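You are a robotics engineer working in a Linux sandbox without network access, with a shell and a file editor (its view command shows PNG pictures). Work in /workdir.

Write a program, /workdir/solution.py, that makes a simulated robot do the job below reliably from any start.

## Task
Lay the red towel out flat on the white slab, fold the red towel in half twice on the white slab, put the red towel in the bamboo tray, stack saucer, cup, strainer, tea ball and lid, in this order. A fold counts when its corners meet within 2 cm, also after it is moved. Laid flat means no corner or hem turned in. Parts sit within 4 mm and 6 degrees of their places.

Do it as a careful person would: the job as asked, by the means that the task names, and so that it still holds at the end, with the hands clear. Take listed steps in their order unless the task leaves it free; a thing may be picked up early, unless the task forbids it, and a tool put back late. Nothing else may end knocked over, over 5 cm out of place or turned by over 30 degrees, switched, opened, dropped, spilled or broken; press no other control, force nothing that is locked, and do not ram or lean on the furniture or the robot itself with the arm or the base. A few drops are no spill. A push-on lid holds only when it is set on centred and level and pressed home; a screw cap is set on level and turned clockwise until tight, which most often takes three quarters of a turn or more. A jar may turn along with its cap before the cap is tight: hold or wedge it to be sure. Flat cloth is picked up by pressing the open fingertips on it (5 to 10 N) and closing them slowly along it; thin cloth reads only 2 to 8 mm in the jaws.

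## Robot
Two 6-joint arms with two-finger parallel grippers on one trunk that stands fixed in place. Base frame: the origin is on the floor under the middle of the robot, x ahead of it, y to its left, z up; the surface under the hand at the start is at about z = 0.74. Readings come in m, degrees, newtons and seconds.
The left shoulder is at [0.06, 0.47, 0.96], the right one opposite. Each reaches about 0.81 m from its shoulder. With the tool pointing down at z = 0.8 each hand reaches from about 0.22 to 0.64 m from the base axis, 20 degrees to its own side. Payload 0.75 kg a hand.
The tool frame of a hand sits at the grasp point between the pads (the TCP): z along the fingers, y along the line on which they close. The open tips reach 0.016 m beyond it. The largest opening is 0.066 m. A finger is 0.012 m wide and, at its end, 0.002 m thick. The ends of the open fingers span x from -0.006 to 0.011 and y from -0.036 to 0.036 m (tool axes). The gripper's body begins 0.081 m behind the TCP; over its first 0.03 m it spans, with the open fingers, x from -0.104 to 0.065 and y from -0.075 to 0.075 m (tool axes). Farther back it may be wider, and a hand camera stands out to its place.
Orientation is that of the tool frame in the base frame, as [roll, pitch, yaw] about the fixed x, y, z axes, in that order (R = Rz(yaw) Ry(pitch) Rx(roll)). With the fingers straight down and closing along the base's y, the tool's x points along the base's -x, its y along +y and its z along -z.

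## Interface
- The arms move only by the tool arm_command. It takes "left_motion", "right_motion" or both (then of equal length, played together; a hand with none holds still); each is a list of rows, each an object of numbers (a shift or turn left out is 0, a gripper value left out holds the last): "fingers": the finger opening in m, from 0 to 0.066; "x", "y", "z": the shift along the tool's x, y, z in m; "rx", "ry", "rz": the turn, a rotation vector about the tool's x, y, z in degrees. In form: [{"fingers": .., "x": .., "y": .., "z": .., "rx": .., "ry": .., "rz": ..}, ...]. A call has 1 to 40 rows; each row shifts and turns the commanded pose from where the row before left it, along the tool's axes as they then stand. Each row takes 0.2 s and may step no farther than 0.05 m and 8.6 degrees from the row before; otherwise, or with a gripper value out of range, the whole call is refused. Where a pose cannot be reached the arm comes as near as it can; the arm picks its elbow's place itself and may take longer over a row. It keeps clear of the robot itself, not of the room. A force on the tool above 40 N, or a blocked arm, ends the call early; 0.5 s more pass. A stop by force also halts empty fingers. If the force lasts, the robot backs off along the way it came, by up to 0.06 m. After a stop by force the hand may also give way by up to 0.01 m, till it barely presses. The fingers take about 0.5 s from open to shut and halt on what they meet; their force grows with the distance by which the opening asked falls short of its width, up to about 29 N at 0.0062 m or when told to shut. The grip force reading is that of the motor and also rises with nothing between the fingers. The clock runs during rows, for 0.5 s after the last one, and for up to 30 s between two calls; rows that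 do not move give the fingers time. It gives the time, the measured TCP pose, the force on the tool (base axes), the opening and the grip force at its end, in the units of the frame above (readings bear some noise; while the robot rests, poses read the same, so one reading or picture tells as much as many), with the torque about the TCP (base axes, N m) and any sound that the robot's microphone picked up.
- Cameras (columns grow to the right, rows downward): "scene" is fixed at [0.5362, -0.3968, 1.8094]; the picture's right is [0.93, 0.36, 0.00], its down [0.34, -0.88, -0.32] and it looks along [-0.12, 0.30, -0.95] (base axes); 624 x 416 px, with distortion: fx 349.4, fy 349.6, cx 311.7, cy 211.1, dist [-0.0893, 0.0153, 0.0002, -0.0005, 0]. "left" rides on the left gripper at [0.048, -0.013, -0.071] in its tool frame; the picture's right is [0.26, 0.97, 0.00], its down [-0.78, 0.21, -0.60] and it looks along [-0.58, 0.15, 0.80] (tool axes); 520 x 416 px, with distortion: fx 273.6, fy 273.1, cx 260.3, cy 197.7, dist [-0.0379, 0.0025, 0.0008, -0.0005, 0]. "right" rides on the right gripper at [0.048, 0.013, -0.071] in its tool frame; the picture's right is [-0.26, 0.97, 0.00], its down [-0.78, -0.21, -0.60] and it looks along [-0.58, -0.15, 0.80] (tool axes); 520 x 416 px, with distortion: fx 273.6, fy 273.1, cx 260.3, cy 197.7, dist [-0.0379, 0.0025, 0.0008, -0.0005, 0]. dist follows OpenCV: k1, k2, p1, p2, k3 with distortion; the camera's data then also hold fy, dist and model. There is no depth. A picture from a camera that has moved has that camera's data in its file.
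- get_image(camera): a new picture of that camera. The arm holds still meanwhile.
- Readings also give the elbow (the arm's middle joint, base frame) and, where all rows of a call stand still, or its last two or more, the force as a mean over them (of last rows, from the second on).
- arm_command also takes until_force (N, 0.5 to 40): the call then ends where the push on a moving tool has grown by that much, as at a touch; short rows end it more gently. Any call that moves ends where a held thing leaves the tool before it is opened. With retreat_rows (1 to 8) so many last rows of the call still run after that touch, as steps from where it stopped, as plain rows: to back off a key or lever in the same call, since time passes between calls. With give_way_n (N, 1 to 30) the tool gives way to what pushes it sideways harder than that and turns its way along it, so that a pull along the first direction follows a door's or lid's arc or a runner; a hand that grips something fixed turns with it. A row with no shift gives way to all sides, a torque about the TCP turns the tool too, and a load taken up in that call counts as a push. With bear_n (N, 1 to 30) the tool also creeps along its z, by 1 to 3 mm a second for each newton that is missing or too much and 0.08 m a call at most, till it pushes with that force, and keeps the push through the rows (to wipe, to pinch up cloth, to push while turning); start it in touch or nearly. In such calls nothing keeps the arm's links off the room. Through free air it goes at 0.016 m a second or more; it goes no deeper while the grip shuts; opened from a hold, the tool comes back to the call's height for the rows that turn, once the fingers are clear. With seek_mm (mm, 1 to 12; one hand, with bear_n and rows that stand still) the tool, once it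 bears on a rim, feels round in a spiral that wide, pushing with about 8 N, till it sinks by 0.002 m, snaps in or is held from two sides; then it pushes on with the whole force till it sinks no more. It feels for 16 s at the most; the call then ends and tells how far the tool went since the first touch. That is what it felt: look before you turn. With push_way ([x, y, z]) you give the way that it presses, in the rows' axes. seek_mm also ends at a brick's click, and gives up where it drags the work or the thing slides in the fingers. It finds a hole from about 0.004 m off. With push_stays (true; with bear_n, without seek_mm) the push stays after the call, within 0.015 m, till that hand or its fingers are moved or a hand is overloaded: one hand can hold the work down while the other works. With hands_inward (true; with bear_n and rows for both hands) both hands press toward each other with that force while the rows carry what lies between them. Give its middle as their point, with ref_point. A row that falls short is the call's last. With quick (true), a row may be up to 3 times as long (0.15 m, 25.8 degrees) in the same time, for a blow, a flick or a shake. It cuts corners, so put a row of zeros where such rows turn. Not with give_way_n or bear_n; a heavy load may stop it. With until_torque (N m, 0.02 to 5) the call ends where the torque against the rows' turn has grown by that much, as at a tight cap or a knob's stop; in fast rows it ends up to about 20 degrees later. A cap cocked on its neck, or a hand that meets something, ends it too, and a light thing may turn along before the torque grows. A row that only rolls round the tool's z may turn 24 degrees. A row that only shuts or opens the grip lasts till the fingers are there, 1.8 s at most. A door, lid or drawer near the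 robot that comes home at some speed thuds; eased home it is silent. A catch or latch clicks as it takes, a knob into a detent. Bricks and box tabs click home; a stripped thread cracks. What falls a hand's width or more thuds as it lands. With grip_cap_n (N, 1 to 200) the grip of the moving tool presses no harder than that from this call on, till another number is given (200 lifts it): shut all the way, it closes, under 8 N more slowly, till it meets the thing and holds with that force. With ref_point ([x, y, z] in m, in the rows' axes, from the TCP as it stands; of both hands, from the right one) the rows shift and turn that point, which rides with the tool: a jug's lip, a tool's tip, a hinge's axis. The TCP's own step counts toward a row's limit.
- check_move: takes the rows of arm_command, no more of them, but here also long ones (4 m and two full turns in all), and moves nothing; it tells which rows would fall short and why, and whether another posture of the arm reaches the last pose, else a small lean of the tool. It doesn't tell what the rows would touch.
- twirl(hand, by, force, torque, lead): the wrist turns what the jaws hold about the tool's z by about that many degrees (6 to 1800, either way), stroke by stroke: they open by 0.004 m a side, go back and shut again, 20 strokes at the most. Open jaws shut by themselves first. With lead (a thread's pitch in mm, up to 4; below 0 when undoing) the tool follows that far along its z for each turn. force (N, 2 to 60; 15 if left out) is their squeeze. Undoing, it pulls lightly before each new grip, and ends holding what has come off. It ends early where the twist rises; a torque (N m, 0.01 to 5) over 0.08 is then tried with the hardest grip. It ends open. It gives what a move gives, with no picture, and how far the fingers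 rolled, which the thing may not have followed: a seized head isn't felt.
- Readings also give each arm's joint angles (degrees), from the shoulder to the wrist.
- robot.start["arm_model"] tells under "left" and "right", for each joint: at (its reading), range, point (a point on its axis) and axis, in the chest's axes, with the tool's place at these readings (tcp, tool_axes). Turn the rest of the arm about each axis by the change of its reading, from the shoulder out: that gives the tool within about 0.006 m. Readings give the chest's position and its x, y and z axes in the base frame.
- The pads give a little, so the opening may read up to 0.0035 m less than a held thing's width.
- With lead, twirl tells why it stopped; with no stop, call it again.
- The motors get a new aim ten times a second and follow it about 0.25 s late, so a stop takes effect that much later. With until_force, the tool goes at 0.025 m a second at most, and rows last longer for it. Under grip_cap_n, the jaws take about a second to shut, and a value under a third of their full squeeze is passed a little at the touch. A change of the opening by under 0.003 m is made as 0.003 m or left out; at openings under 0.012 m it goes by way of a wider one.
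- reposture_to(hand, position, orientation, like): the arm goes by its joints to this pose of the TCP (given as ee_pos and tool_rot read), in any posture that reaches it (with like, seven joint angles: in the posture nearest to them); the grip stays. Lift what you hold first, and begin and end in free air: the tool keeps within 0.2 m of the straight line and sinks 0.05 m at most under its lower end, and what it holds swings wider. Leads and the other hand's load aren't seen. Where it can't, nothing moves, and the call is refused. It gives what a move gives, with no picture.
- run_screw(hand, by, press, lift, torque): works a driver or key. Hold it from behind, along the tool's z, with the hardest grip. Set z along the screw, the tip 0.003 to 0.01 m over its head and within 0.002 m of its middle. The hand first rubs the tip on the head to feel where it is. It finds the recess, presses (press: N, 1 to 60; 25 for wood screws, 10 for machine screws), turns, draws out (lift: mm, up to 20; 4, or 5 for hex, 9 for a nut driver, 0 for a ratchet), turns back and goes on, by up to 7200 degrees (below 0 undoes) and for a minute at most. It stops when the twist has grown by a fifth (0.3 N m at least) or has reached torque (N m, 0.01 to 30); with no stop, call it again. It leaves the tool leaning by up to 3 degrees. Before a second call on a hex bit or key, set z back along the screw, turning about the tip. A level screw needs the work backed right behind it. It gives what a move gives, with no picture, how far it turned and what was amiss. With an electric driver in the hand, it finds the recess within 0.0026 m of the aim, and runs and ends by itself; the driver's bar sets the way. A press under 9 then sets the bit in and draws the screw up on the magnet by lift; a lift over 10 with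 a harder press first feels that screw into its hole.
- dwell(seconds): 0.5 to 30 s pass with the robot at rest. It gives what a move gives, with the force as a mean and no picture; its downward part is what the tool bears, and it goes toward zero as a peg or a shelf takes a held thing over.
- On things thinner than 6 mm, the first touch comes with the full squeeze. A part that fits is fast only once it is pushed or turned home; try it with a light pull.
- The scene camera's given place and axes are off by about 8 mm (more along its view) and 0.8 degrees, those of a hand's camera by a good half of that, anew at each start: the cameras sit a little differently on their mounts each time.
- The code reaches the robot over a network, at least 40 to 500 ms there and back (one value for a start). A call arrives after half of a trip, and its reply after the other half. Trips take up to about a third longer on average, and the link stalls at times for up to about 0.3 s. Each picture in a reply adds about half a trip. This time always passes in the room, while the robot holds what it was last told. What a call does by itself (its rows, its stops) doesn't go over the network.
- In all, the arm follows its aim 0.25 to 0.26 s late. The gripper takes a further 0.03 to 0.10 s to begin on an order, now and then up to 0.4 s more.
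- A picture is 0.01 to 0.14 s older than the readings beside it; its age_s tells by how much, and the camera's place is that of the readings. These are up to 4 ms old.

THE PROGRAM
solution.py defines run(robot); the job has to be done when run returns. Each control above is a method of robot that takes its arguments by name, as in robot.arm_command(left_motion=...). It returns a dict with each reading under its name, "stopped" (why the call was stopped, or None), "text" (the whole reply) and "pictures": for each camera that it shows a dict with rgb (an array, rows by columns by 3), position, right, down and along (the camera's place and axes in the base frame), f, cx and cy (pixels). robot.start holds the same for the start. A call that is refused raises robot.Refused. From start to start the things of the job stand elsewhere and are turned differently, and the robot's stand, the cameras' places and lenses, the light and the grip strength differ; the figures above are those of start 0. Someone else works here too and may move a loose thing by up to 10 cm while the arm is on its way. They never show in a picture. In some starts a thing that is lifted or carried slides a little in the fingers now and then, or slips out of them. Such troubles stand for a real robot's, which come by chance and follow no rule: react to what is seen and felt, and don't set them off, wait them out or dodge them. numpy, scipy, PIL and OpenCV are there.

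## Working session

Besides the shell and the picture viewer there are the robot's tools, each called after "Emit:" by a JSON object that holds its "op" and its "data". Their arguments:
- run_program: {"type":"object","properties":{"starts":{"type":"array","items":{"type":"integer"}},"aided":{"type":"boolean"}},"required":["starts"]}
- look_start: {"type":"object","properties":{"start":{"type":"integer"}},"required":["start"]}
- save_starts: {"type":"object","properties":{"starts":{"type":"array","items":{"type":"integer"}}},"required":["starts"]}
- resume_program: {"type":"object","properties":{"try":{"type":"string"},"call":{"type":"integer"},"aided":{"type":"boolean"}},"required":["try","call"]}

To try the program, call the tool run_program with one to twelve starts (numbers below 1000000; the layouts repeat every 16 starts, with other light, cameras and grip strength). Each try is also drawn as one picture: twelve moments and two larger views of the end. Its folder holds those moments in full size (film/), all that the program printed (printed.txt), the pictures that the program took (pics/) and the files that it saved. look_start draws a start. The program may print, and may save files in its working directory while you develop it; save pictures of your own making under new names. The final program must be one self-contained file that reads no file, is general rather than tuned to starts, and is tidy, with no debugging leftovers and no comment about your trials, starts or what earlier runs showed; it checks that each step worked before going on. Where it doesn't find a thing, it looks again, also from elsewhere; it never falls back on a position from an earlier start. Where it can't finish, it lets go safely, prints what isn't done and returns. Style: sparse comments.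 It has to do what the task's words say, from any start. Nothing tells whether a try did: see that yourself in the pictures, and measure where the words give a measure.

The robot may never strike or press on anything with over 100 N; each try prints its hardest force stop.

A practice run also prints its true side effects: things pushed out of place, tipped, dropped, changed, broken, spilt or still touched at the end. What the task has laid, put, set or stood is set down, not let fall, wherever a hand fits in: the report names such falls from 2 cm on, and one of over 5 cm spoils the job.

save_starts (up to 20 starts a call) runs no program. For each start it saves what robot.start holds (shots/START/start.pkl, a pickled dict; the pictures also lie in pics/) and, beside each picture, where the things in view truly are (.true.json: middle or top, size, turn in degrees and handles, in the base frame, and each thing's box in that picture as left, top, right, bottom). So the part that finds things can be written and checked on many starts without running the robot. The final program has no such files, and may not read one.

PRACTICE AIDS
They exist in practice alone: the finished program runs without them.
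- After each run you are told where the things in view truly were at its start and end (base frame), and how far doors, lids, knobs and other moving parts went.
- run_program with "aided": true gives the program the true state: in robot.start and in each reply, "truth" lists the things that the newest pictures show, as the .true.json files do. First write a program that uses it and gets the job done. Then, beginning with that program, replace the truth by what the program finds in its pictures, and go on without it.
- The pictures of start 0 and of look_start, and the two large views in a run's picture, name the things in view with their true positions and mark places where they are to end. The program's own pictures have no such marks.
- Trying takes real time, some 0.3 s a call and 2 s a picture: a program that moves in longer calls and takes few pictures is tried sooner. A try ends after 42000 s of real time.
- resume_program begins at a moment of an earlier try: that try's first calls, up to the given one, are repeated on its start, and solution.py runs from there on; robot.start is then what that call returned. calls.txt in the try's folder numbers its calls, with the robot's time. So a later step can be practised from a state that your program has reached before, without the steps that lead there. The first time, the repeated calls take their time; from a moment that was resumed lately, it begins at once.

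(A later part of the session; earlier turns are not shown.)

```bash
cd /workdir; cat src/flat.py
```

```text
# ---------------------------------------------------------------- laying the towel flat

DIAGONAL = float(np.hypot(LONG, SHORT))
BLUNT = np.array([113.0, 120, 120, 113])
SKEW = -0.004       # lengthens the packet's lowest layer, which always lands a little slack


def lane(rig):
    """Where the middle between the hands keeps clear of the tea things."""
    return min(rig.slab[1] - 0.02, rig.border - 0.25, 0.02)


def near_hem(rig):
    return max(rig.slab[0] - 0.195, 0.275)


def end_of(rig, top, way):
    """The cloth's farthest point that way with room for a hand, and the way into the cloth from there."""
    cloth = top.points
    free = cloth[has_room(rig, cloth)]
    if not len(free):
        raise Slip
    point = free[np.argmax(free @ way)]
    return point, unit(cloth[np.linalg.norm(cloth - point, axis=1) < 0.045].mean(0) - point)


def straddling(rig, h, p, inward):
    """A pose with the fingertips level, on both sides of the line from p inward as nearly as the arm can."""
    p = at(p, rig.table)
    off = wrap(heading(inward) - h.bearing(p), 180)
    for share in np.linspace(1, 0, 10):
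        yaw = h.bearing(p) + share * off
        tilt = h.tilt_for(p, yaw)
        if tilt is not None and abs(tilt) <= (20 if share else 46):
            return p, tool(yaw, tilt)
    raise Slip


def take_open_corner(rig, top):
    """Grips a corner that lies open to view. Gives the hand, or None."""
    def handy(c, h):
        return has_room(rig, c.point) and dist(c.point + BITE * c.inward, h.shoulder) < 0.69

    for guess in [c for c in find_corners(top) if handy(c, nearer_hand(rig, c.point))][:3]:
        h = nearer_hand(rig, guess.point)
        park(rig, [other(rig, h)])
        for c in find_corners(hover(rig, {h: guess.point + BITE * guess.inward})[h]):
            if c.flaw < 1.2 and handy(c, h):
                if pinch(rig, {h: straddling(rig, h, c.point + (BITE + c.ear / 2) * c.inward, c.inward)}):
                    return h
                let_go(rig, [h])
                break


def take_end(rig, h, guess, way):
    """Grips the cloth at its farthest point that way."""
    for bite in (BITE, BITE + 0.01, BITE + 0.02):
        for _ in range(4):
            point, inward = end_of(rig, hover(rig, {h: guess})[h], way)
            guess, moved = point, dist(point, guess)
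            if moved < 0.03:
                break
        print('   end', point[:2], from_corner(rig, point)) #D
        if pinch(rig, {h: straddling(rig, h, point + bite * inward, inward)}):
            return
        let_go(rig, [h])
    raise Slip


def take_near_end(rig, top):
    way = unit([-1.0, -0.2, 0])
    point = end_of(rig, top, way)[0]
    h = nearer_hand(rig, point)
    park(rig, [other(rig, h)])
    take_end(rig, h, point, way)
    return h


def take_top_layer(rig, top):
    """Grips the top layer near the packet's open corner. Gives the hand, or None."""
    point, inward = end_of(rig, top, direction(30))
    spot = point + 0.056 * inward
    h, in_tray = nearer_hand(rig, spot), rig.slab[1] - spot[1] > 0.33
    return h if Ridge(rig, spot, h.bearing(spot) - 90, {h: 0.0}).peel(0.004 + 0.006 * in_tray) else None


def hang_length(rig, h):
    """How far the towel hangs down from this hand, as the other hand sees it."""
    watcher = other(rig, h)
    rig.go({watcher: carry(watcher, [0.36, 0.4 * watcher.side, rig.table + 0.24], 35, -100 * watcher.side)})
    view, drops = rig.look(watcher), np.arange(0.1, 0.5, 0.003)
    pixels = view.pixels(h.tip - drops[:, None, None] * UP + np.arange(-0.12, 0.12, 0.003)[:, None] * direction(0))
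    red = (redness(sample(view.rgb.astype(np.float32), pixels) / view.white) > 0.25) & view.within(pixels)
    patches, count = ndimage.label(ndimage.binary_dilation(ndimage.binary_opening(red), iterations=3))
    return drops[(patches == 1 + np.bincount(patches.ravel())[1:].argmax()).any(1)].max() if count else 0.3


def trail(rig, h):
    """Lets the towel hang out from the hand, and draws its tail out on the table. Gives its length, the tail's likely place and its way."""
    near = np.array([nearest_x(rig) + 0.02, min(-0.14 * h.side, rig.border - 0.06), rig.table])
    far = at([near[0] + 0.235, min(near[1] + 0.3 * h.side, rig.border - 0.08)], rig.table)
    draw(rig, [{h: carry(h, p, tilt)} for p, tilt in ((at(h.tip, max(h.tip[2], rig.table + 0.15)), 15),
                                                      (at((h.tip + near) / 2, rig.table + 0.47), 35), (near + 0.49 * UP, 45))])
    length = np.clip(hang_length(rig, h) + 0.02, 0.22, DIAGONAL - BITE)
    print('  hangs %.3f' % length, lowest(rig, h)) #D
    draw(rig, [{h: carry(h, near + share * (far - near) + (length - sunk) * UP, tilt)} for share, sunk, tilt in
               ((0, -0.02, 45), (0.32, 0.025, 40), (0.74, 0.1, 35), (1, 0.18, 30))], step=0.02)
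    return length, near + np.interp(length, (0.22, 0.35), (0.55, 0.37)) * (far - near), unit(near - far)


def abreast(rig, x, height, width, tilt):
    return {h: carry(h, [x, lane(rig) + h.side * width / 2, rig.table + height], tilt, -50 * h.side) for h in rig.hands}


def stretch(rig, height, least, most, by_way_of=()):
    """Draws the towel taut between the hands. Gives their distance."""
    x = nearest_x(rig) + 0.275
    raised = {h: carry(h, at(h.tip, max(h.tip[2], rig.table + 0.14)), 10) for h in rig.hands}
    draw(rig, [raised] + [abreast(rig, x - back, height + rise, least, tilt) for back, rise, tilt in (*by_way_of, (0, 0, 35))], step=0.025)
    for width in np.arange(least + 0.02, most + 0.001, 0.02):
        draw(rig, [abreast(rig, x, height, width, 35)], step=0.006, free=False)
        if width - dist(rig.left.tip, rig.right.tip) > 0.014:
            break
    print('  taut %.3f' % dist(rig.left.tip, rig.right.tip), held_corners(rig)) #D
    return dist(rig.left.tip, rig.right.tip)


def swing_down(rig, x, height, width):
    """Swings the towel that hangs from this height onto the table so that it trails, and draws it toward the robot up to x."""
    draw(rig, [abreast(rig, x + 0.24, height + rise, width, 35) for rise in (0.015, 0)], rest=4)
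    draw(rig, [abreast(rig, x + ahead, height - drop, width, tilt) for ahead, drop, tilt in
               ((0.31, -0.003, 35), (0.375, -0.006, 35), (0.26, 0.055, 30), (0.165, 0.145, 20), (0.115, 0.2, 15))], step=0.15, turn=20, quick=True)
    draw(rig, [abreast(rig, x + ahead, low, width + 0.004, tilt) for ahead, low, tilt in ((0.05, 0.04, 10), (0, 0.013, 3))], step=0.018)


def take_diagonal(rig, h):
    """Hung up by any point, the towel has a corner lowest. The hands take that in turn till they hold a diagonal, and lay it down."""
    for turn in range(6):
        length, tail, way = trail(rig, h)
        if length < 0.32:
            put_down_at = carry(h, at(h.tip, rig.table + 0.03))
            draw(rig, [{h: put_down_at}])
            let_go(rig, [h])
            tail = end_of(rig, stand_back(rig), way)[0]
            h = nearer_hand(rig, tail - [0, 0.08 * h.side, 0])
            take_end(rig, h, tail, way)
            continue
        take_end(rig, other(rig, h), tail, way)
        width = stretch(rig, 0.27, 0.34 if length > 0.4 else 0.26, 0.44, ((0.19, -0.06, 20), (0.25, 0.03, 25)))
        draw(rig, [abreast(rig, nearest_x(rig) + ahead, height, width - 0.01, tilt) for ahead, height, tilt in
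                   ((0.315, 0.23, 35), (0.235, 0.16, 30), (0.075, 0.05, 10), (0.015, 0.015, 0))], step=0.02)
        if width > DIAGONAL - 0.06 - 0.012 * turn:
            return
        let_go(rig, [h])
        park(rig, [h])
        h = other(rig, h)
    raise Slip


def peak_way(h):
    return unit([1.0, 0.6 * h.side, 0])


def take_long_edge(rig):
    """Laid down by its diagonal the towel has two peaks. The stripes tell the upper one, which the hand on its side takes."""
    top = overview(rig)
    middle = at((rig.left.tip + rig.right.tip) / 2, top.origin[2])
    grain = top.grain(middle + np.mgrid[0.05:0.125:0.002, -0.045:0.045:0.002, 0:1].reshape(3, -1).T)[0]
    peaks = {h: end_of(rig, top, peak_way(h))[0] for h in rig.hands}
    h = min(peaks, key=lambda h: abs(wrap(grain - heading(peaks[h] - other(rig, h).tip), 90)))
    let_go(rig, [h])
    take_end(rig, h, peaks[h], peak_way(h))


def lay_out(rig):
    swing_down(rig, near_hem(rig) + 0.025, 0.297, stretch(rig, 0.33, 0.28, 0.38) - 0.011)
    let_go(rig, rig.hands)


def sweep(rig, h, origin, yaw, pin, path, gap):
    """One hand holds the towel down at pin while this one's fingertips graze it along the same threads.

    Places are (way from origin toward yaw, way to this hand's side, height)."""
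    holder = other(rig, h)

    def pose(hand, place, lift=0.0):
        p = at(origin + place[0] * direction(yaw) + place[1] * direction(yaw + 90 * h.side), rig.table + place[2] + lift)
        p[:2] = max(p[0], 0.272), min(p[1], rig.border - 0.035)
        if hand is holder:
            return p, hand.lean(p, 0.3 * hand.bearing(p) - 63 * hand.side, 30), gap if pin[0] == 0 else 0.036
        along_hem = path[0][0] == path[1][0]
        R = tool(yaw - 90 * h.side, np.interp(place[1], (0.04, 0.19), (25, -10))) if along_hem else tool(yaw + 25 * h.side)
        return p, h.ease(p, R, 2), gap

    rig.go({holder: pose(holder, pin, 0.08), h: pose(h, path[0], 0.08)})
    rig.go({holder: pose(holder, pin), h: pose(h, path[0], 0.012)}, step=0.014, free=False)
    rig.go({holder: pose(holder, pin)}, rest=1, press=9)
    rig.go({h: [pose(h, place) for place in path]}, step=0.012, free=False)
    print('  swept', h.name, len(path), ((holder.tip - pose(holder, pin)[0]) * 1000).round(1), ((h.tip - h.goal[0]) * 1000).round(1)) #D
    rig.go({holder: pose(holder, pin, 0.08), h: pose(h, path[-1], 0.08)})


def sweep_out(rig, sheet, k, height):
    """Sweeps along the long hem over corner k, out over the left (4) or right side (5), or out over the near hem (6)."""
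    print('  HEM', k) #D
    if k < 4:
        side = 3 if k in (0, 3) else 1
        (middle, way), inside, end = sheet.lines[side], 0.026 * (2 - side), LONG / 2 + max(sheet.lack[side], 0) / 2 + 0.01
        if side == 1:
            middle, way = sheet.lines[3][0] - sheet.depth * direction(heading(sheet.lines[3][1]) - 90), sheet.lines[3][1]
        sweep(rig, rig.hands[k // 2], middle, heading(way) - 90, (inside, -0.13, 0), [(inside, 0.02 * side, height), (inside, end, height)], 0.036)
    elif k < 6:
        sweep(rig, rig.hands[k - 4], sheet.middle, sheet.yaw, (0, -0.12, 0), [(0, 0.06, height), (0, LONG / 2 + sheet.waist[1] / 2, height)], OPEN)
    else:
        (middle, way), start = sheet.lines[3], min(2 * (SHORT - sheet.depth) + 0.028, 0.09)
        sweep(rig, other(rig, nearer_hand(rig, middle)), middle, heading(way) - 90, (-0.026, -0.012, 0), [(start - SHORT, 0, height), (0.005 - SHORT, 0, height)], 0.06)


def inward_at(points, k):
    return unit(unit(points[k - 1] - points[k]) + unit(points[k - 3] - points[k]))


def close_corners(rig, guesses, pairs=((0, 3), (1, 2))):
    """Where the corners lie as seen from close by, and their angles: a curled or tucked one is blunt."""
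    points, angles = guesses.copy(), np.full(4, 180.0)
    for pair in pairs:
        tops = hover(rig, {h: guesses[k] + 0.015 * inward_at(guesses, k) for h, k in zip(rig.hands, pair)})
        for h, k in zip(rig.hands, pair):
            for line in sorted(tops[h].outlines(), key=len)[-1:]:
                end = int(np.argmin(line @ inward_at(guesses, k) + (np.linalg.norm(line - guesses[k], axis=1) > 0.045)))
                meeting = Corner(tops[h], line, end).point
                points[k] = meeting if dist(meeting, line[end]) < 0.02 else line[end]
                angles[k] = ndimage.minimum_filter1d(angles_of(line, 24), 11, mode='wrap')[end]
    t = truth(rig, reply=rig.seen); c = t and mine(rig, t['own_corners']) #D
    print('   angles', angles.round().tolist(), t and [((d - p) * 1000).round().astype(int).tolist() for p in points for d in [min(c, key=lambda d: dist(d, p))]]) #D
    return points, angles


def iron(rig, points, pair):
    """Strokes two corners flat with the outer fingertips, and bends them back against their curl."""
    def poses(*path):
        goals = {}
        for h, k in zip(rig.hands, pair):
            inward = inward_at(points, k)
            R = h.ease(points[k], tool(heading(inward) + 90 * h.side))
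            goals[h] = [(at(points[k] + (inside + gap / 2) * inward, rig.table + height), R, gap) for inside, height, gap in path]
        return goals

    rig.go(poses((0.04, 0.06, 0.05), (0.04, 0.012, 0.05)))
    rig.settle(rig.hands)
    rig.go(poses((0.024, 0.006, 0.05), (0.012, 0.003, 0.05), (0.005, 0.001, 0.05)), step=0.006, free=False)
    print('   iron', [((h.tip - h.goal[0]) * 1000).round(1) for h in rig.hands]) #D
    rig.go(poses((0.005, 0, 0.05), (0.005, 0, 0.05), (0.015, 0, 0.04)), press=2.5)
    rig.go(poses((0.015, 0.05, 0.04)), step=0.015)


def unskew(rig, points, skew):
    """Draws the towel out along its shorter diagonal, which is 2 * skew short of the one from the far left corner."""
    ends = dict(zip(rig.hands, (1, 3) if skew > 0 else (0, 2)))

    def poses(out, height):
        spots = {h: points[k] + 0.032 * inward_at(points, k) + out * unit(points[k] - points[k - 2]) for h, k in ends.items()}
        return {h: (*carry(h, at(p, rig.table + height)), 0.012) for h, p in spots.items()}

    for height, step in ((0.06, 0.03), (0.012, 0.03), (0, 0.005)):
        rig.go(poses(0, height), step=step, free=height > 0)
    rig.go(poses(0, 0), rest=1, press=3)
    before = dist(rig.left.tip, rig.right.tip)
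    for out in abs(skew) / 2 + np.arange(0.001, 0.012, 0.0012):
        rig.go(poses(out, 0), step=0.002, rest=1, press=3)
        if dist(rig.left.tip, rig.right.tip) - before > abs(skew) + 0.002:
            break
    print('   drawn %.1f of %.1f' % ((dist(rig.left.tip, rig.right.tip) - before) * 1000, out * 2000)); rig.look(None, 'drawn'); skew_now(rig, 'held', None) #D
    rig.go({h: (h.tip + 0.06 * UP,) for h in rig.hands}, step=0.015)


def square_up(rig, sheet):
    """Slides the towel to where both hands can work on it. Gives it as it lies then."""
    middle, yaw, _ = edge_between(*sheet.corners[[0, 3]])
    goal = at([near_hem(rig) + SHORT, lane(rig)], middle[2])
    if abs(yaw) > 11:
        slide(rig, (middle, yaw), (goal, 0.0), {h: (-0.11, 0.13 * h.side) for h in rig.hands})
        return Sheet(stand_back(rig))
    return pull(rig, sheet, goal - middle) if dist(middle, goal) > 0.035 else sheet


def onto_slab(rig, sheet):
    if abs(sheet.yaw) > 11 or abs(sheet.middle[0] - near_hem(rig) - SHORT / 2) > 0.035:
        sheet = square_up(rig, sheet)
    for _ in range(2):
        spots = (sheet.corners - rig.slab) @ about_z(rig.slab_yaw)
        room = at(np.array(SLAB) / 2 - 0.004, 1)
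        shift = np.maximum(-room - spots.min(0), 0) + np.minimum(room - spots.max(0), 0)
        shift[1] = min(shift[1], rig.border - 0.015 - sheet.corners[:, 1].max())
        if np.linalg.norm(shift) > 0.007:
            sheet = pull(rig, sheet, shift)
    return sheet


def lies_open(points, angles):
    short = np.tile([SHORT, LONG], 2) - np.linalg.norm(points - np.roll(points, -1, 0), axis=1)
    print('   short', (short * 1000).round()) #D
    return np.all(angles <= BLUNT) and short.max() < 0.013


def touch_up(rig, sheet):
    """Irons the corners of a towel that lies nearly flat, and draws it square. Gives the corners and their angles."""
    points, angles = close_corners(rig, sheet.corners)
    for sharp in (0, 107, 109):
        if np.all(angles <= BLUNT + [0, 18, 18, 0]) and angles[1:3].max() > sharp:
            iron(rig, points, (1, 2))
            points, angles = close_corners(rig, points, ((1, 2), (0, 3)))
    if lies_open(points, angles):
        iron(rig, points, (0, 3))
        for pulls_left in (2, 1, 0):
            points, angles = close_corners(rig, points)
            skew = (dist(points[0], points[2]) - dist(points[1], points[3])) / 2 - SKEW
            skew_now(rig, 'shear', skew + SKEW) #D
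            if abs(skew) < 0.003 or not pulls_left:
                break
            unskew(rig, points, skew)
    return points, angles


def smooth(rig):
    """Sweeps out the worst corner or side, ever closer to the table, for as long as that helps. Gives the flat towel's corners, or None."""
    before, vain, patience, last = np.full(7, np.inf), np.zeros(7, int), [1, 2, 2, 1, 1, 1, 2], None
    for steps_left in range(9, -1, -1):
        sheet = Sheet(stand_back(rig))
        if sheet.share < (0.58 if last is None else 0.68) or abs(sheet.lack[3]) > 0.1:
            break
        sheet = onto_slab(rig, sheet) if sheet.share > 0.955 else square_up(rig, sheet)
        flaws = np.maximum(sheet.lack, 0) + 0.5 * sheet.dents
        faults = np.r_[flaws + np.roll(flaws, 1) + 0.001 * np.maximum(sheet.angles - 105, 0), [2 * sheet.waist[1]] * 2, 8 * (SHORT - 0.006 - sheet.depth)]
        if sheet.share > 0.955 and sheet.lack.max() < 0.025 and sheet.dents.max() < 0.022 and max(sheet.waist) < 0.013:
            points, angles = touch_up(rig, sheet)
            if lies_open(points, angles):
                overview(rig) #D
                return points
            if any(angles[k] > BLUNT[k] and vain[k] + (k == last) >= patience[k] for k in range(4)):
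                break
            faults[:4] += 0.06 * (angles > BLUNT)
        if last is not None:
            vain[last] += faults[last] > 0.8 * before[last]
        worth = faults * [0.7, 1, 1, 0.7, 1, 1, 1] * (vain < patience) * 0.7 ** vain
        last, before = int(worth.argmax()), faults
        if worth[last] < 0.45 * faults.max() or vain.sum() > 3 or not steps_left:
            break
        sweep_out(rig, sheet, last, 0.0008 if vain[last] else 0.002)


def turn_over(rig, sheet, folded=False):
    """Lays the towel out anew by its far hem. Folds and pleats fall out, and what was tucked under comes to lie on top."""
    points = close_corners(rig, sheet.corners, [(0, 3)])[0]
    ridge = across(rig, *(points[k] + 0.034 * unit(points[j] - points[k]) for k, j in ((0, 1), (3, 2))))
    print('TURN') #D
    if folded:
        ridge.tighten(-0.015)
        if not ridge.peel(0.002):
            raise Slip
    else:
        ridge.take()
    ridge.lead([(0, 0.04, 0), (-0.03, 0.15, 20), (-0.06, 0.25, 40)], 0.022)
    ridge.lay([0.348, lane(rig)], 180.0, 0.23, (52, 31, 20, ROLL))
    ridge.release()


def strip_in(top):
    """The towel, if it lies folded once."""
    box = box_of(top)
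    side = max(box[1] - box[0], box[2] - box[1], key=np.linalg.norm)
    strip = Sheet(top, STRIP, wrap(heading(side) + 115, 180) - 25)
    return strip if 0.85 < strip.share < 1.2 and np.abs(strip.lack).max() < 0.045 else None


def flatten(rig, folded):
    top = stand_back(rig)
    strip = folded and strip_in(top)
    if strip:
        if abs(strip.yaw) > 15:
            strip = turn_strip(rig, strip, at([near_hem(rig) + 0.15, lane(rig)], rig.table), 0.0)
        turn_over(rig, strip, True)
    elif Sheet(top).share < 0.9 or not folded:
        take_diagonal(rig, folded and take_top_layer(rig, top) or take_open_corner(rig, top) or take_near_end(rig, top))
        take_long_edge(rig)
        lay_out(rig)
    for turns_left in range(3, -1, -1):
        corners = smooth(rig)
        if corners is not None:
            return corners
        sheet = Sheet(stand_back(rig))
        if sheet.share < 0.66 or abs(sheet.lack[3]) > 0.07 or not turns_left:
            raise Slip
        turn_over(rig, square_up(rig, sheet))
```

```bash
cd /workdir; cat src/cloth.py src/dev.py src/tray.py
```

```text
# ---------------------------------------------------------------- seeing the towel

LONG, SHORT = 0.39, 0.27
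STRIP, PACKET = (LONG, SHORT / 2), (SHORT / 2, LONG / 2)


def redness(rgb):
    r, g, b = np.moveaxis(rgb, -1, 0)
    return (r - g - 1.35 * np.maximum(g - b, 0)) / (r + 0.08)


class Top:
    """What a view shows of a level square, as seen from above: rows run along x, columns along y."""

    def __init__(self, view, centre, half, step):
        self.step, self.origin = step, np.asarray(centre, float) - [half, half, 0]
        n = int(2 * half / step)
        pixels = view.pixels(self.places(np.stack(np.meshgrid(np.arange(n), np.arange(n)), -1))).astype(np.float32)
        self.rgb = cv2.remap(view.rgb, pixels, None, cv2.INTER_LINEAR).astype(np.float32) / view.white
        self.seen = cv2.remap(view.clear, pixels, None, cv2.INTER_NEAREST) > 0

    @cached_property
    def open(self):
        return self.shaped(self.seen, cv2.MORPH_ERODE, 0.008)

    @cached_property
    def red(self):
        return redness(self.rgb)

    @cached_property
    def cloth(self):
        pink = self.shaped((self.red > 0.075) & (self.rgb[..., 0] - self.rgb[..., 1] > 0.03) & self.seen, cv2.MORPH_OPEN, 0.002)
        red = self.shaped(pink & (self.red > 0.3), cv2.MORPH_OPEN, 0.004)
        return ndimage.binary_fill_holes(ndimage.binary_propagation(red, mask=self.shaped(pink, cv2.MORPH_CLOSE, 0.012)))

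    @cached_property
    def points(self):
        return self.places(np.argwhere(self.cloth)[:, ::-1])

    @cached_property
    def rim(self):
        """Points of the cloth's outline where it is in plain view, and the ways into the cloth from them."""
        pieces = [np.zeros((2, 0, 3))]
        for line in self.outlines():
            inward = np.cross(UP, np.roll(line, -5, 0) - np.roll(line, 5, 0)) / 0.01
            pieces.append(np.array([line, inward])[:, self.value(self.open, line) > 0.99])
        return np.concatenate(pieces, 1)

    def shaped(self, mask, how, width):
        n = int(width / self.step) | 1
        disc = cv2.getStructuringElement(cv2.MORPH_ELLIPSE, (n, n))
        return cv2.morphologyEx(mask.astype(np.uint8), how, disc, borderType=cv2.BORDER_CONSTANT, borderValue=0) > 0

    def places(self, pixels):
        pixels = np.asarray(pixels, float)
        return self.origin + self.step * np.stack([pixels[..., 1], pixels[..., 0], 0 * pixels[..., 0]], -1)

    def pixels(self, places):
        return (np.asarray(places, float) - self.origin)[..., 1::-1] / self.step

    def value(self, image, places):
        return sample(image.astype(np.float32), self.pixels(places))

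    def outlines(self):
        """Of each piece of cloth, counter-clockwise, a point a millimetre."""
        for line in cv2.findContours(self.cloth.astype(np.uint8), cv2.RETR_EXTERNAL, cv2.CHAIN_APPROX_NONE)[0]:
            if cv2.contourArea(line) * self.step ** 2 > 5e-4:
                line = self.places(ndimage.gaussian_filter1d(line[:, 0].astype(float), 0.8, axis=0, mode='wrap'))
                line = np.r_[line, line[:1]]
                way = np.r_[0, np.cumsum(np.linalg.norm(np.diff(line, axis=0), axis=1))]
                yield np.array([np.interp(np.arange(0, way[-1], 0.001), way, k) for k in line.T]).T

    def grain(self, places):
        """Heading of the stripes there, up to a quarter turn, and how clear it is."""
        smooth = cv2.GaussianBlur(self.red, (0, 0), 0.0008 / self.step)
        slope = self.value(cv2.Sobel(smooth, -1, 0, 1), places) + 1j * self.value(cv2.Sobel(smooth, -1, 1, 0), places)
        total = np.sum(slope ** 4 / (np.abs(slope) ** 2 + 1e-9))
        return np.degrees(np.angle(total)) / 4, abs(total) / (np.sum(np.abs(slope) ** 2) + 1e-9)


def angles_of(line, span):
    """The inner angle at each point of an outline, between the points that many before and after it."""
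    ahead, behind = np.roll(line, -span, 0) - line, np.roll(line, span, 0) - line
    return np.degrees(np.arctan2(np.cross(ahead, behind)[:, 2], np.sum(ahead * behind, 1))) % 360


def straight(points):
    """Middle and direction of the line through the points, and how far they stray from it."""
    middle = points.mean(0)
    way = np.linalg.svd(points - middle)[2][0]
    way *= np.sign(way @ (points[-1] - points[0]))
    return middle, way, float(np.sqrt(np.mean(np.cross(points - middle, way)[:, 2] ** 2)))


class Corner:
    """Where two straight edges of the outline meet. flaw is under 1 for a corner of the towel; ear is how much of its tip is missing."""

    def __init__(self, top, line, k):
        legs = [line[(k + s * np.arange(16, 46)) % len(line)] for s in (1, -1)]
        legs = [leg[top.value(top.open, leg) > 0.99] for leg in legs]
        self.flaw, self.point = np.inf, line[k]
        if min(map(len, legs)) < 12:
            return
        (p, a, bent_a), (q, b, bent_b) = map(straight, legs)
        self.point = p + a * np.cross(q - p, b)[2] / (np.cross(a, b)[2] + 1e-9)
        self.inward = unit(a + b)
        self.ear = float(np.linalg.norm(line - self.point, axis=1).min())
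        steps = np.arange(0.008, 0.05, 0.001)
        inside = self.point + steps[:, None, None] * a + steps[:, None] * b
        grain, clear = top.grain(inside[top.value(top.cloth & top.open, inside) > 0.99])
        self.flaws = np.array([abs(np.degrees(np.arccos(np.clip(a @ b, -1, 1))) - 90) / 20, max(bent_a, bent_b) / 0.002, self.ear / 0.022,
                               abs(wrap(grain - heading(self.inward) - 45, 90)) / 14, (1 - clear) / 0.7])
        self.flaw = float(self.flaws.max() + 0.1 * self.flaws.sum()) / 1.3


def find_corners(top):
    found = []
    for line in top.outlines():
        angle = angles_of(line, 28)
        peaks = (angle < 135) & (angle == ndimage.minimum_filter1d(angle, 35, mode='wrap')) & (top.value(top.open, line) > 0.99)
        found += [Corner(top, line, k) for k in np.nonzero(peaks)[0]]
    return sorted((c for c in found if c.flaw < 3), key=lambda c: c.flaw)


def box_of(top):
    """Corners of the least rectangle round the cloth, counter-clockwise."""
    box = np.array([at(p, top.origin[2]) for p in cv2.boxPoints(cv2.minAreaRect(top.points[:, :2].astype(np.float32)))])
    return box if np.cross(box[1] - box[0], box[2] - box[1])[2] > 0 else box[::-1]


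class Sheet:
    """The cloth as a four-cornered shape of this size (across, along the heading about yaw).

    Corners run counter-clockwise from the far left one, and each side follows its corner.
    lack is what each side falls short of its length, waist the same between the sides (along, across); depth runs through the middle."""

    def __init__(self, top, size=(LONG, SHORT), yaw=0.0):
        line, box = max(top.outlines(), key=len), box_of(top)
        self.share = len(top.points) * top.step ** 2 / np.prod(size)
        self.yaw = yaw + wrap(heading(box[1] - box[0]) - yaw, 90)
        ends = [int(np.argmax(line @ direction(self.yaw + turn))) for turn in (45, 135, 225, 315)]
        sides = [np.roll(line, -a, 0)[:(b - a) % len(line) + 1] - line[a] for a, b in zip(ends, np.roll(ends, -1))]
        self.corners, self.angles = line[ends], ndimage.minimum_filter1d(angles_of(line, 20), 9, mode='wrap')[ends]
        self.lack = np.tile(size[::-1], 2) - [np.linalg.norm(side[-1]) for side in sides]
        self.dents = np.array([np.abs(np.cross(side, unit(side[-1]))[:, 2]).max() for side in sides])
        self.lines = [straight(start + side[len(side) // 6:len(side) - len(side) // 6])[:2] for start, side in zip(self.corners, sides)]
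        self.waist = [size[1 - k] - abs((self.lines[1 - k][0] - self.lines[3 - k][0]) @ direction(self.yaw + 90 * k)) for k in (0, 1)]
        far = line - self.lines[3][0]
        self.depth = np.cross(self.lines[3][1], far)[np.abs(far @ self.lines[3][1]) < 0.03, 2].max(initial=0)
        k = int(size[0] > size[1])
        self.yaw = yaw + wrap(heading(self.lines[k][1] - self.lines[k + 2][1]) - yaw, 90)
        self.middle = at(sum((self.lines[1 - k][0] + self.lines[3 - k][0]) @ way / 2 * way for k in (0, 1) for way in [direction(self.yaw + 90 * k)]), line[0, 2])
        along, across = (line @ about_z(np.radians(self.yaw))).T[:2]
        self.excess = np.array([[np.ptp(a[np.abs(b - spot) < 0.008]) - length for spot in np.linspace(b.max() - 0.022, b.min() + 0.022, 4)]
                                for a, b, length in ((along, across, size[1]), (across, along, size[0]))])
        print('   sheet %.3f yaw %.0f' % (self.share, self.yaw), self.angles.round(), (self.lack * 1000).round(), (self.dents * 1000).round(), (np.array(self.waist) * 1000).round(), round(self.depth * 1000)) #D


def edge_between(left, right):
    """Middle, heading into the cloth and width."""
    return (left + right) / 2, heading(left - right) - 90, dist(left, right)

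import pickle
np.set_printoptions(precision=4, suppress=True, linewidth=200)
LOG, MOVES = [], []
def truth(rig, name='red towel', reply=None):
    for t in (reply or rig.last).get('truth') or []:
        if t['name'] == name: return t
import sys
_look = Rig.look
def look(self, hand=None, tag=None):
    if tag is None:
        f, names = sys._getframe(1), []
        while f and len(names) < 8:
            if not f.f_code.co_name.startswith('<'): names.append(f.f_code.co_name)
            f = f.f_back
        tag = next(n for n in names if n not in ('overview', 'stand_back', 'hover', 'see_end', 'look_past'))
    else: names = ['']
    v = _look(self, hand); LOG[-1].update(p=v.p, R=v.R, tag=tag, table=self.table)
    if names[0] == 'overview': tell(self, '%s #%d' % (tag, len(LOG) - 1))
    return v
Rig.look = look
def picture(self, cam):
    self.seen = self.robot.get_image(camera=cam); pic = self.seen['pictures'][cam]
    LOG.append(dict(tag='', cam=cam, pic=dict(pic, rgb=cv2.imencode('.jpg', pic['rgb'], [cv2.IMWRITE_JPEG_QUALITY, 93, cv2.IMWRITE_JPEG_SAMPLING_FACTOR, cv2.IMWRITE_JPEG_SAMPLING_FACTOR_444])[1]), truth=self.seen.get('truth'), q={h.name: h.q.copy() for h in self.hands}, gap={h.name: h.gap for h in self.hands}, off={h.name: h.offset.copy() for h in self.hands}, clock=self.last['clock'], call=len(MOVES)))
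    return pic
Rig.picture = picture
_send = Rig.send
def send(self, tracks, **o):
    n = len(next(iter(tracks.values())))
    least = min(space(*(h.balls(*h.forward((tracks[h][k][0] if h in tracks else h.q) + h.offset), (tracks[h][k][1] if h in tracks else None) or h.gap) for h in self.hands)) for k in range(n - 1, -1, -2))
    if least < 0.012: print('!! hands %.0f mm apart' % (least * 1000), self.last['clock'])
    ok = _send(self, tracks, **o)
    MOVES.append({h.name: dict(aim=h.aim.copy(), goal=h.goal[0], order=h.order.copy(), q=h.q.copy(), F=h.force.copy(), gap=h.gap, moved=h in tracks, tip=h.tip) for h in self.hands} | dict(ok=ok, stopped=self.last['stopped'], clock=self.last['clock'], text=self.last['text'], n=len(next(iter(tracks.values()))), o=o))
    if not ok and not o.get('until_force') and 'held thing' not in str(self.last['stopped']): print('!! call not played', self.last['clock'], self.last['stopped'], [l for l in self.last['text'].split('\n') if 'short' in l])
    return ok
Rig.send = send
def state(rig, tag, h=None):
    s = '%-8s t=%.0f ' % (tag, rig.last['clock'])
    for k in ([h] if h else rig.hands):
        s += '%s %s gap %.4f F %s | ' % (k.name[0], k.tip, k.gap, k.force)
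    print(s)
def towel(rig, tag, show=True):
    rig.look(None, tag)
    t = truth(rig, reply=rig.seen)
    if t and show: print('  towel', tag, t['own_corners'], t['lies_open'], t['top_z'], {k: v for k, v in t.items() if k not in ('name', 'centre', 'corners', 'own_corners', 'lies_open', 'top_z', 'box')} or '')
    return t
def save(**extra):
    pickle.dump(dict(pics=LOG, moves=MOVES, **extra), open('log.pkl', 'wb'))

def mine(rig, p):
    s = np.array(truth(rig, 'white slab', rig.start0)['top'])
    return (np.array(p) - s) @ about_z(rig.slab_yaw).T + rig.slab
def corners_now(rig, tag, show=True):
    t = towel(rig, tag, False); c = mine(rig, t['own_corners'])
    if show: print('  towel', tag, (c * 1000).round().astype(int).tolist(), t['lies_open'], t['top_z'])
    return c
def keep(rig):
    return dict(border=rig.border, table=rig.table, slab=rig.slab, slab_yaw=rig.slab_yaw, scene=rig.scene, hands={h.name: (h.offset, h.shift, h.mount, h.fingers) for h in rig.hands},
                white={h.name if h else 'scene': w for h, w in rig.white.items()})
def resume(rig, run):
    if len(run) == 3:
        import glob
        key = lambda st: np.round(st['pictures']['scene']['position'] if 'scene' in st.get('pictures', {}) else rig.robot.get_image(camera='scene')['pictures']['scene']['position'], 4).tolist()
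        me = key({})
        run = next(d.split('/')[-2] for d in glob.glob(f'/workdir/runs/{run}_start*/log.pkl') if key(pickle.load(open(d, 'rb'))['start0']) == me)
    S = pickle.load(open(f'/workdir/runs/{run}/log.pkl', 'rb'))
    rig.start0 = S.get('start0', S['start']); S = S['state']
    rig.table, rig.slab, rig.slab_yaw, rig.scene = S['table'], S['slab'], S['slab_yaw'], S['scene']
    rig.white = {None: S['white']['scene']}; rig.border = S.get('border') or rig.slab[1] + 0.24
    for h in rig.hands:
        h.offset, h.shift, h.mount, h.fingers = S['hands'][h.name]; rig.white[h] = S['white'][h.name]

def run(robot):
    dog = threading.Timer(float(open('/workdir/dog.txt').read()), lambda: (save(start=robot.start, start0=rig.start0, state=keep(rig)), os._exit(3))); dog.daemon = True; dog.start()
    rig = Rig(robot); rig.start0 = robot.start
    try: job(rig)
    except Trouble as e: print('TROUBLE', e)
    finally: save(start=robot.start, start0=rig.start0, state=keep(rig))

def variant():
    lines = open('/workdir/variant.txt').read().strip().split('\n')
    open('/workdir/variant.txt', 'w').write('\n'.join(lines[1:]) + '\n')
    print('VARIANT', lines[0]); return eval(lines[0])
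def spreadof(rig, tag):
    t = towel(rig, tag, False); c = mine(rig, t['own_corners'])
    d = max(dist(a, b) for a in c for b in c)
    print('  %s spread %.0f' % (tag, d * 1000), ((c - at(c.mean(0), rig.table)) * 1000).round().astype(int).tolist(), 'at', c.mean(0)[:2].round(3), t['lies_open'], t['top_z'])
    return c, mine(rig, t['corners'])
def press_open(rig, hands, to=0.064, force=3):
    down = {h: h.aim for h in hands}
    rig.send({h: [(h.pushing(-force * UP), o) for o in np.linspace(0, to, int(to / 0.008) + 1)] for h in hands}, free=False)
    for h in hands: h.aim = down[h]
    rig.go({h: (h.goal[0] + 0.05 * UP,) for h in hands}, step=0.015)
def audit(rig, path, gap=0.01):
    L, R = rig.hands
    print('  audit', [('' if all(h.reaches(*p[h][:2], 1) for h in p) else 'X', round(space(*(h.balls(*p[h][:2], gap) for h in rig.hands)) * 1000),
          round(min((b[0][:, 2] - b[1])[:14].min() - rig.table for b in (h.balls(*p[h][:2], gap) for h in rig.hands)) * 1000)) for p in path])
    return path
def true_tray(rig):
    rig.look(None, 'tray'); t = truth(rig, 'towel tray', rig.seen)
    return at(mine(rig, t['top']), rig.table), wrap(t['yaw'] + 90 + np.degrees(rig.slab_yaw), 180)
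def off_truth(rig, part, foot, axis):
    t = truth(rig, {'saucer': 'green saucer', 'cup': 'green tea cup', 'strainer': 'tea strainer', 'tea ball': 'pressed tea ball', 'lid': 'green cup lid'}[part.name], rig.seen)
    return '' if not t else 'T%s t%d' % (((foot + axis * part.height / 2 - mine(rig, t['centre'])) * 1000).round(1), t['tilt'])
def tea_report(rig):
    T = {t['name']: t for d in LOG for t in d['truth'] or []}
    c = [np.array(T[n]['centre']) for n in ('green saucer', 'green tea cup', 'tea strainer', 'pressed tea ball', 'green cup lid')]
    print('TEA', [('%.1f' % (dist(c[a], c[b]) * 1000), '%.0f' % ((c[a][2] - c[b][2]) * 1000)) for a, b in ((1, 0), (2, 1), (3, 2), (4, 2))], rig.last['clock'])
import builtins, io
_out = open('mine.txt', 'w')
def print(*a, **k):
    builtins.print(*a, **k, file=_out); _out.flush()
    if str(a[0]).startswith(('TEA', 'TROUBLE', 'RESULT', 'Not done')): builtins.print(*a, **k)
def tell(rig, tag):
    t = truth(rig, reply=rig.seen)
    if t: print('  [%s t=%.0f]' % (tag, rig.last['clock']), ((mine(rig, t['own_corners']) - rig.table * UP) * 1000).round().astype(int).tolist(), 'open', t['lies_open'], 'top', t['top_z'])
    return t

def from_corner(rig, p):
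    t = truth(rig, reply=rig.seen)
    if not t: return ''
    d = np.linalg.norm(mine(rig, t['own_corners']) - p, axis=1); return 'T c%d %.0f' % (d.argmin(), d.min() * 1000)
def held_corners(rig):
    if not rig.robot.start.get('truth'): return ''
    rig.look(None, 'taut'); return [from_corner(rig, h.tip) for h in rig.hands]
import threading, os
def layers(rig, tag, origin, yaw, fresh=True):
    if not rig.robot.start.get('truth') and not rig.seen.get('truth'): return
    if fresh: rig.look(None, tag)
    t = truth(rig, reply=rig.seen)
    if not t: return print('  ', tag, 'hidden')
    c = mine(rig, t['own_corners']); A = np.array([direction(yaw), direction(yaw + 90), UP]).T
    f = lambda p: ((p - at(origin, rig.table)) @ A * 1000).round().astype(int).tolist()
    d = lambda a, b: round(np.linalg.norm(c[a] - c[b]) * 1000)
    print(tag, 't=%.0f' % rig.last['clock'], 'pairs', d(0, 1), d(2, 3), 'cross', d(0, 3), d(1, 2), 'all', max(d(a, b) for a in range(4) for b in range(4)), f(c), *(['hands', f(rig.left.tip), f(rig.right.tip), rig.left.gap, rig.right.gap] if fresh else []))
    return max(v for v in (d(0, 1), d(2, 3), d(0, 3), d(1, 2), 1) if v < 300)
def close_look(rig, tag, middle, yaw, width):
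    spots = {h: at(middle + 0.015 * direction(yaw) + h.side * max(width / 2, 0.1) * direction(yaw + 90), rig.table + 0.09) for h in rig.hands}
    rig.go({h: (h.goal[0], h.ease(h.goal[0], tool(yaw)), OPEN) for h in rig.hands}, turn=7)
    rig.go({h: (p, h.ease(p, tool(yaw)), OPEN) for h, p in spots.items()}, rest=1)
    for h in rig.hands: rig.look(h, tag)
def pile(rig, tag, yaw, fresh=True):
    if not rig.robot.start.get('truth') and not rig.seen.get('truth'): return
    if fresh: rig.look(None, tag)
    t = truth(rig, reply=rig.seen)
    if t:
        c = mine(rig, t['own_corners']); layers(rig, tag, c.mean(0), yaw, False); print('      at', (c.mean(0)[:2] * 1000).round(), 'top', t['top_z'], 'gap', rig.right.gap)
def lowest(rig, h):
    t = truth(rig, reply=rig.seen)
    return t and 'T %.3f' % (h.tip[2] - mine(rig, t['own_corners'])[:, 2].min())
def sides(rig, sheet):
    if dist(*sheet.corners[[0, 3]]) < 0.3: return
    ps = {h: (sheet.corners[k], tool(-90 * h.side + 20 * h.side, 35)) for h, k in zip(rig.hands, (0, 3))}
    rig.go({h: (p - 0.06 * R[:, 2] + 0.02 * UP, h.ease(p, R), OPEN) for h, (p, R) in ps.items() if h is rig.right})
    rig.look(rig.right, 'side')

def fold_views(rig, sheet, floor):
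    c = sheet.corners
    if dist(*c[[0, 3]]) > 0.3: hover(rig, {h: c[k] + 0.015 * inward_at(c, k) for h, k in zip(rig.hands, (0, 3))})
    else:
        h = nearer_hand(rig, c[1]); hover(rig, {h: c[1] + 0.015 * inward_at(c, 1)})
    park(rig)
def skew_now(rig, tag, skew):
    t = truth(rig, reply=rig.seen); T = ''
    if t:
        c = mine(rig, t['own_corners']); c = [c[np.argmax(c @ direction(a))] for a in (45, 135, 225, 315)]
        T = '(%.0f)' % (500 * (dist(c[0], c[2]) - dist(c[1], c[3])))
    print('  ', tag, ('%.0f' % (skew * 1000) if skew else '') + T)
import traceback
LIMIT = 9e9
def failed(rig):
    print('FAILED', repr(sys.exc_info()[1]), [l.split(' in ')[-1] + l.split(',')[1][5:] for l in traceback.format_exc().split('\n') if 'File' in l][1:], rig.last['clock'])


# ---------------------------------------------------------------- the tray

TRAY, WALL = (0.26, 0.2), 0.007


def find_box(top, mask, size):
    """Centre and heading of the rectangle of this size that mask fills best, and how well (1 at most)."""
    n = len(mask)
    inner = tuple(int(round(s / top.step)) | 1 for s in size[::-1])
    outer = tuple(s + 2 * int(0.012 / top.step) for s in inner)
    best = (-1.0, None, 0.0)
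    for steps in (np.arange(-88.0, 90, 4), np.arange(-3, 3.1, 0.5)):
        for yaw in best[2] + steps:
            M = cv2.getRotationMatrix2D((n / 2, n / 2), -yaw, 1)
            level = cv2.warpAffine(mask.astype(np.float32), M, (n, n))
            a, b = (cv2.boxFilter(level, -1, k, normalize=False, borderType=cv2.BORDER_CONSTANT) for k in (inner, outer))
            score = a / np.prod(inner) - 0.5 * (b - a) / (np.prod(outer) - np.prod(inner))
            if score.max() > best[0]:
                spot = np.argwhere(score > score.max() - 0.005).mean(0)
                best = (score.max(), top.places(cv2.invertAffineTransform(M) @ [spot[1], spot[0], 1]), yaw)
    return best[1], wrap(best[2] + 30, 180) - 30, best[0]


def tray_in(view, around):
    top = Top(view, around + 0.018 * UP, 0.4, 0.003)
    wood = top.seen & bamboo(cv2.GaussianBlur(top.rgb, (0, 0), 1))
    filled = ndimage.binary_fill_holes(top.shaped(wood | top.cloth, cv2.MORPH_CLOSE, 0.012))
    filled &= ndimage.distance_transform_edt(~top.shaped(wood, cv2.MORPH_OPEN, 0.009)) * top.step < 0.09
    centre, yaw, fit = find_box(top, np.where(top.seen, filled * (1 - 0.3 * top.cloth), 0.4), TRAY)
    print('   tray', centre, yaw, round(fit, 2)) #D
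    return (at(centre, around[2]), yaw) if fit > 0.55 else None


def find_tray(rig):
    """Centre of the tray and heading of its long side."""
    h, beside = rig.right, rig.slab - [0, 0.38, 0]
    rough = tray_in(rig.look(), beside)
    spots = [rough[0] if rough else beside, beside + [0.1, -0.12, 0], beside + [0, 0.15, 0]]
    for _ in range(6):
        spot = spots.pop(0)
        rig.go({h: (*carry(h, spot + [-0.08, 0, 0.33], 0, 0), OPEN)}, rest=1)
        found = tray_in(rig.look(h), spot)
        if found and dist(found[0], spot) < 0.04:
            return found
        spots = [found[0]] + spots if found else spots + [spot]
    raise Trouble('the tray was not found')


def slide_tray(rig, goal, within):
    """Draws the tray by the middle of its right rim to goal (centre, heading)."""
    h = rig.right
    for _ in range(5):
        now = find_tray(rig)
        if dist(now[0], goal[0]) < within and abs(now[1] - goal[1]) < 6:
            return
        stages = [[a + share * (b - a) for a, b in zip(now, goal)] for share in np.linspace(0, 1, 5)]
        (p, R), *path = [(c - (TRAY[1] - WALL) / 2 * direction(yaw + 90) + 0.011 * UP, tool(yaw)) for c, yaw in stages]
        rig.go({h: [(p + 0.1 * UP, R, 0.036), (p + 0.03 * UP,)]})
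        rig.settle([h], 0.003)
        rig.go({h: (p,)}, step=0.012, free=False)
        rig.fingers([h], 0)
        if 0.003 < h.gap < 0.012:
            rig.tray_home = rig.tray_home or now
            rig.go({h: [(p + 0.002 * UP, R) for p, R in path]}, step=0.02, turn=4, free=False)
        rig.fingers([h], 0.024)
        rig.go({h: (h.goal[0] + 0.1 * UP,)})
    raise Trouble('the tray could not be moved')


def aside(rig):
    """The tray's place while the towel is worked on."""
    return np.array([max(rig.slab[0] - 0.1, 0.36), min(-0.52, rig.slab[1] - 0.48), rig.table]), TOWARD
```

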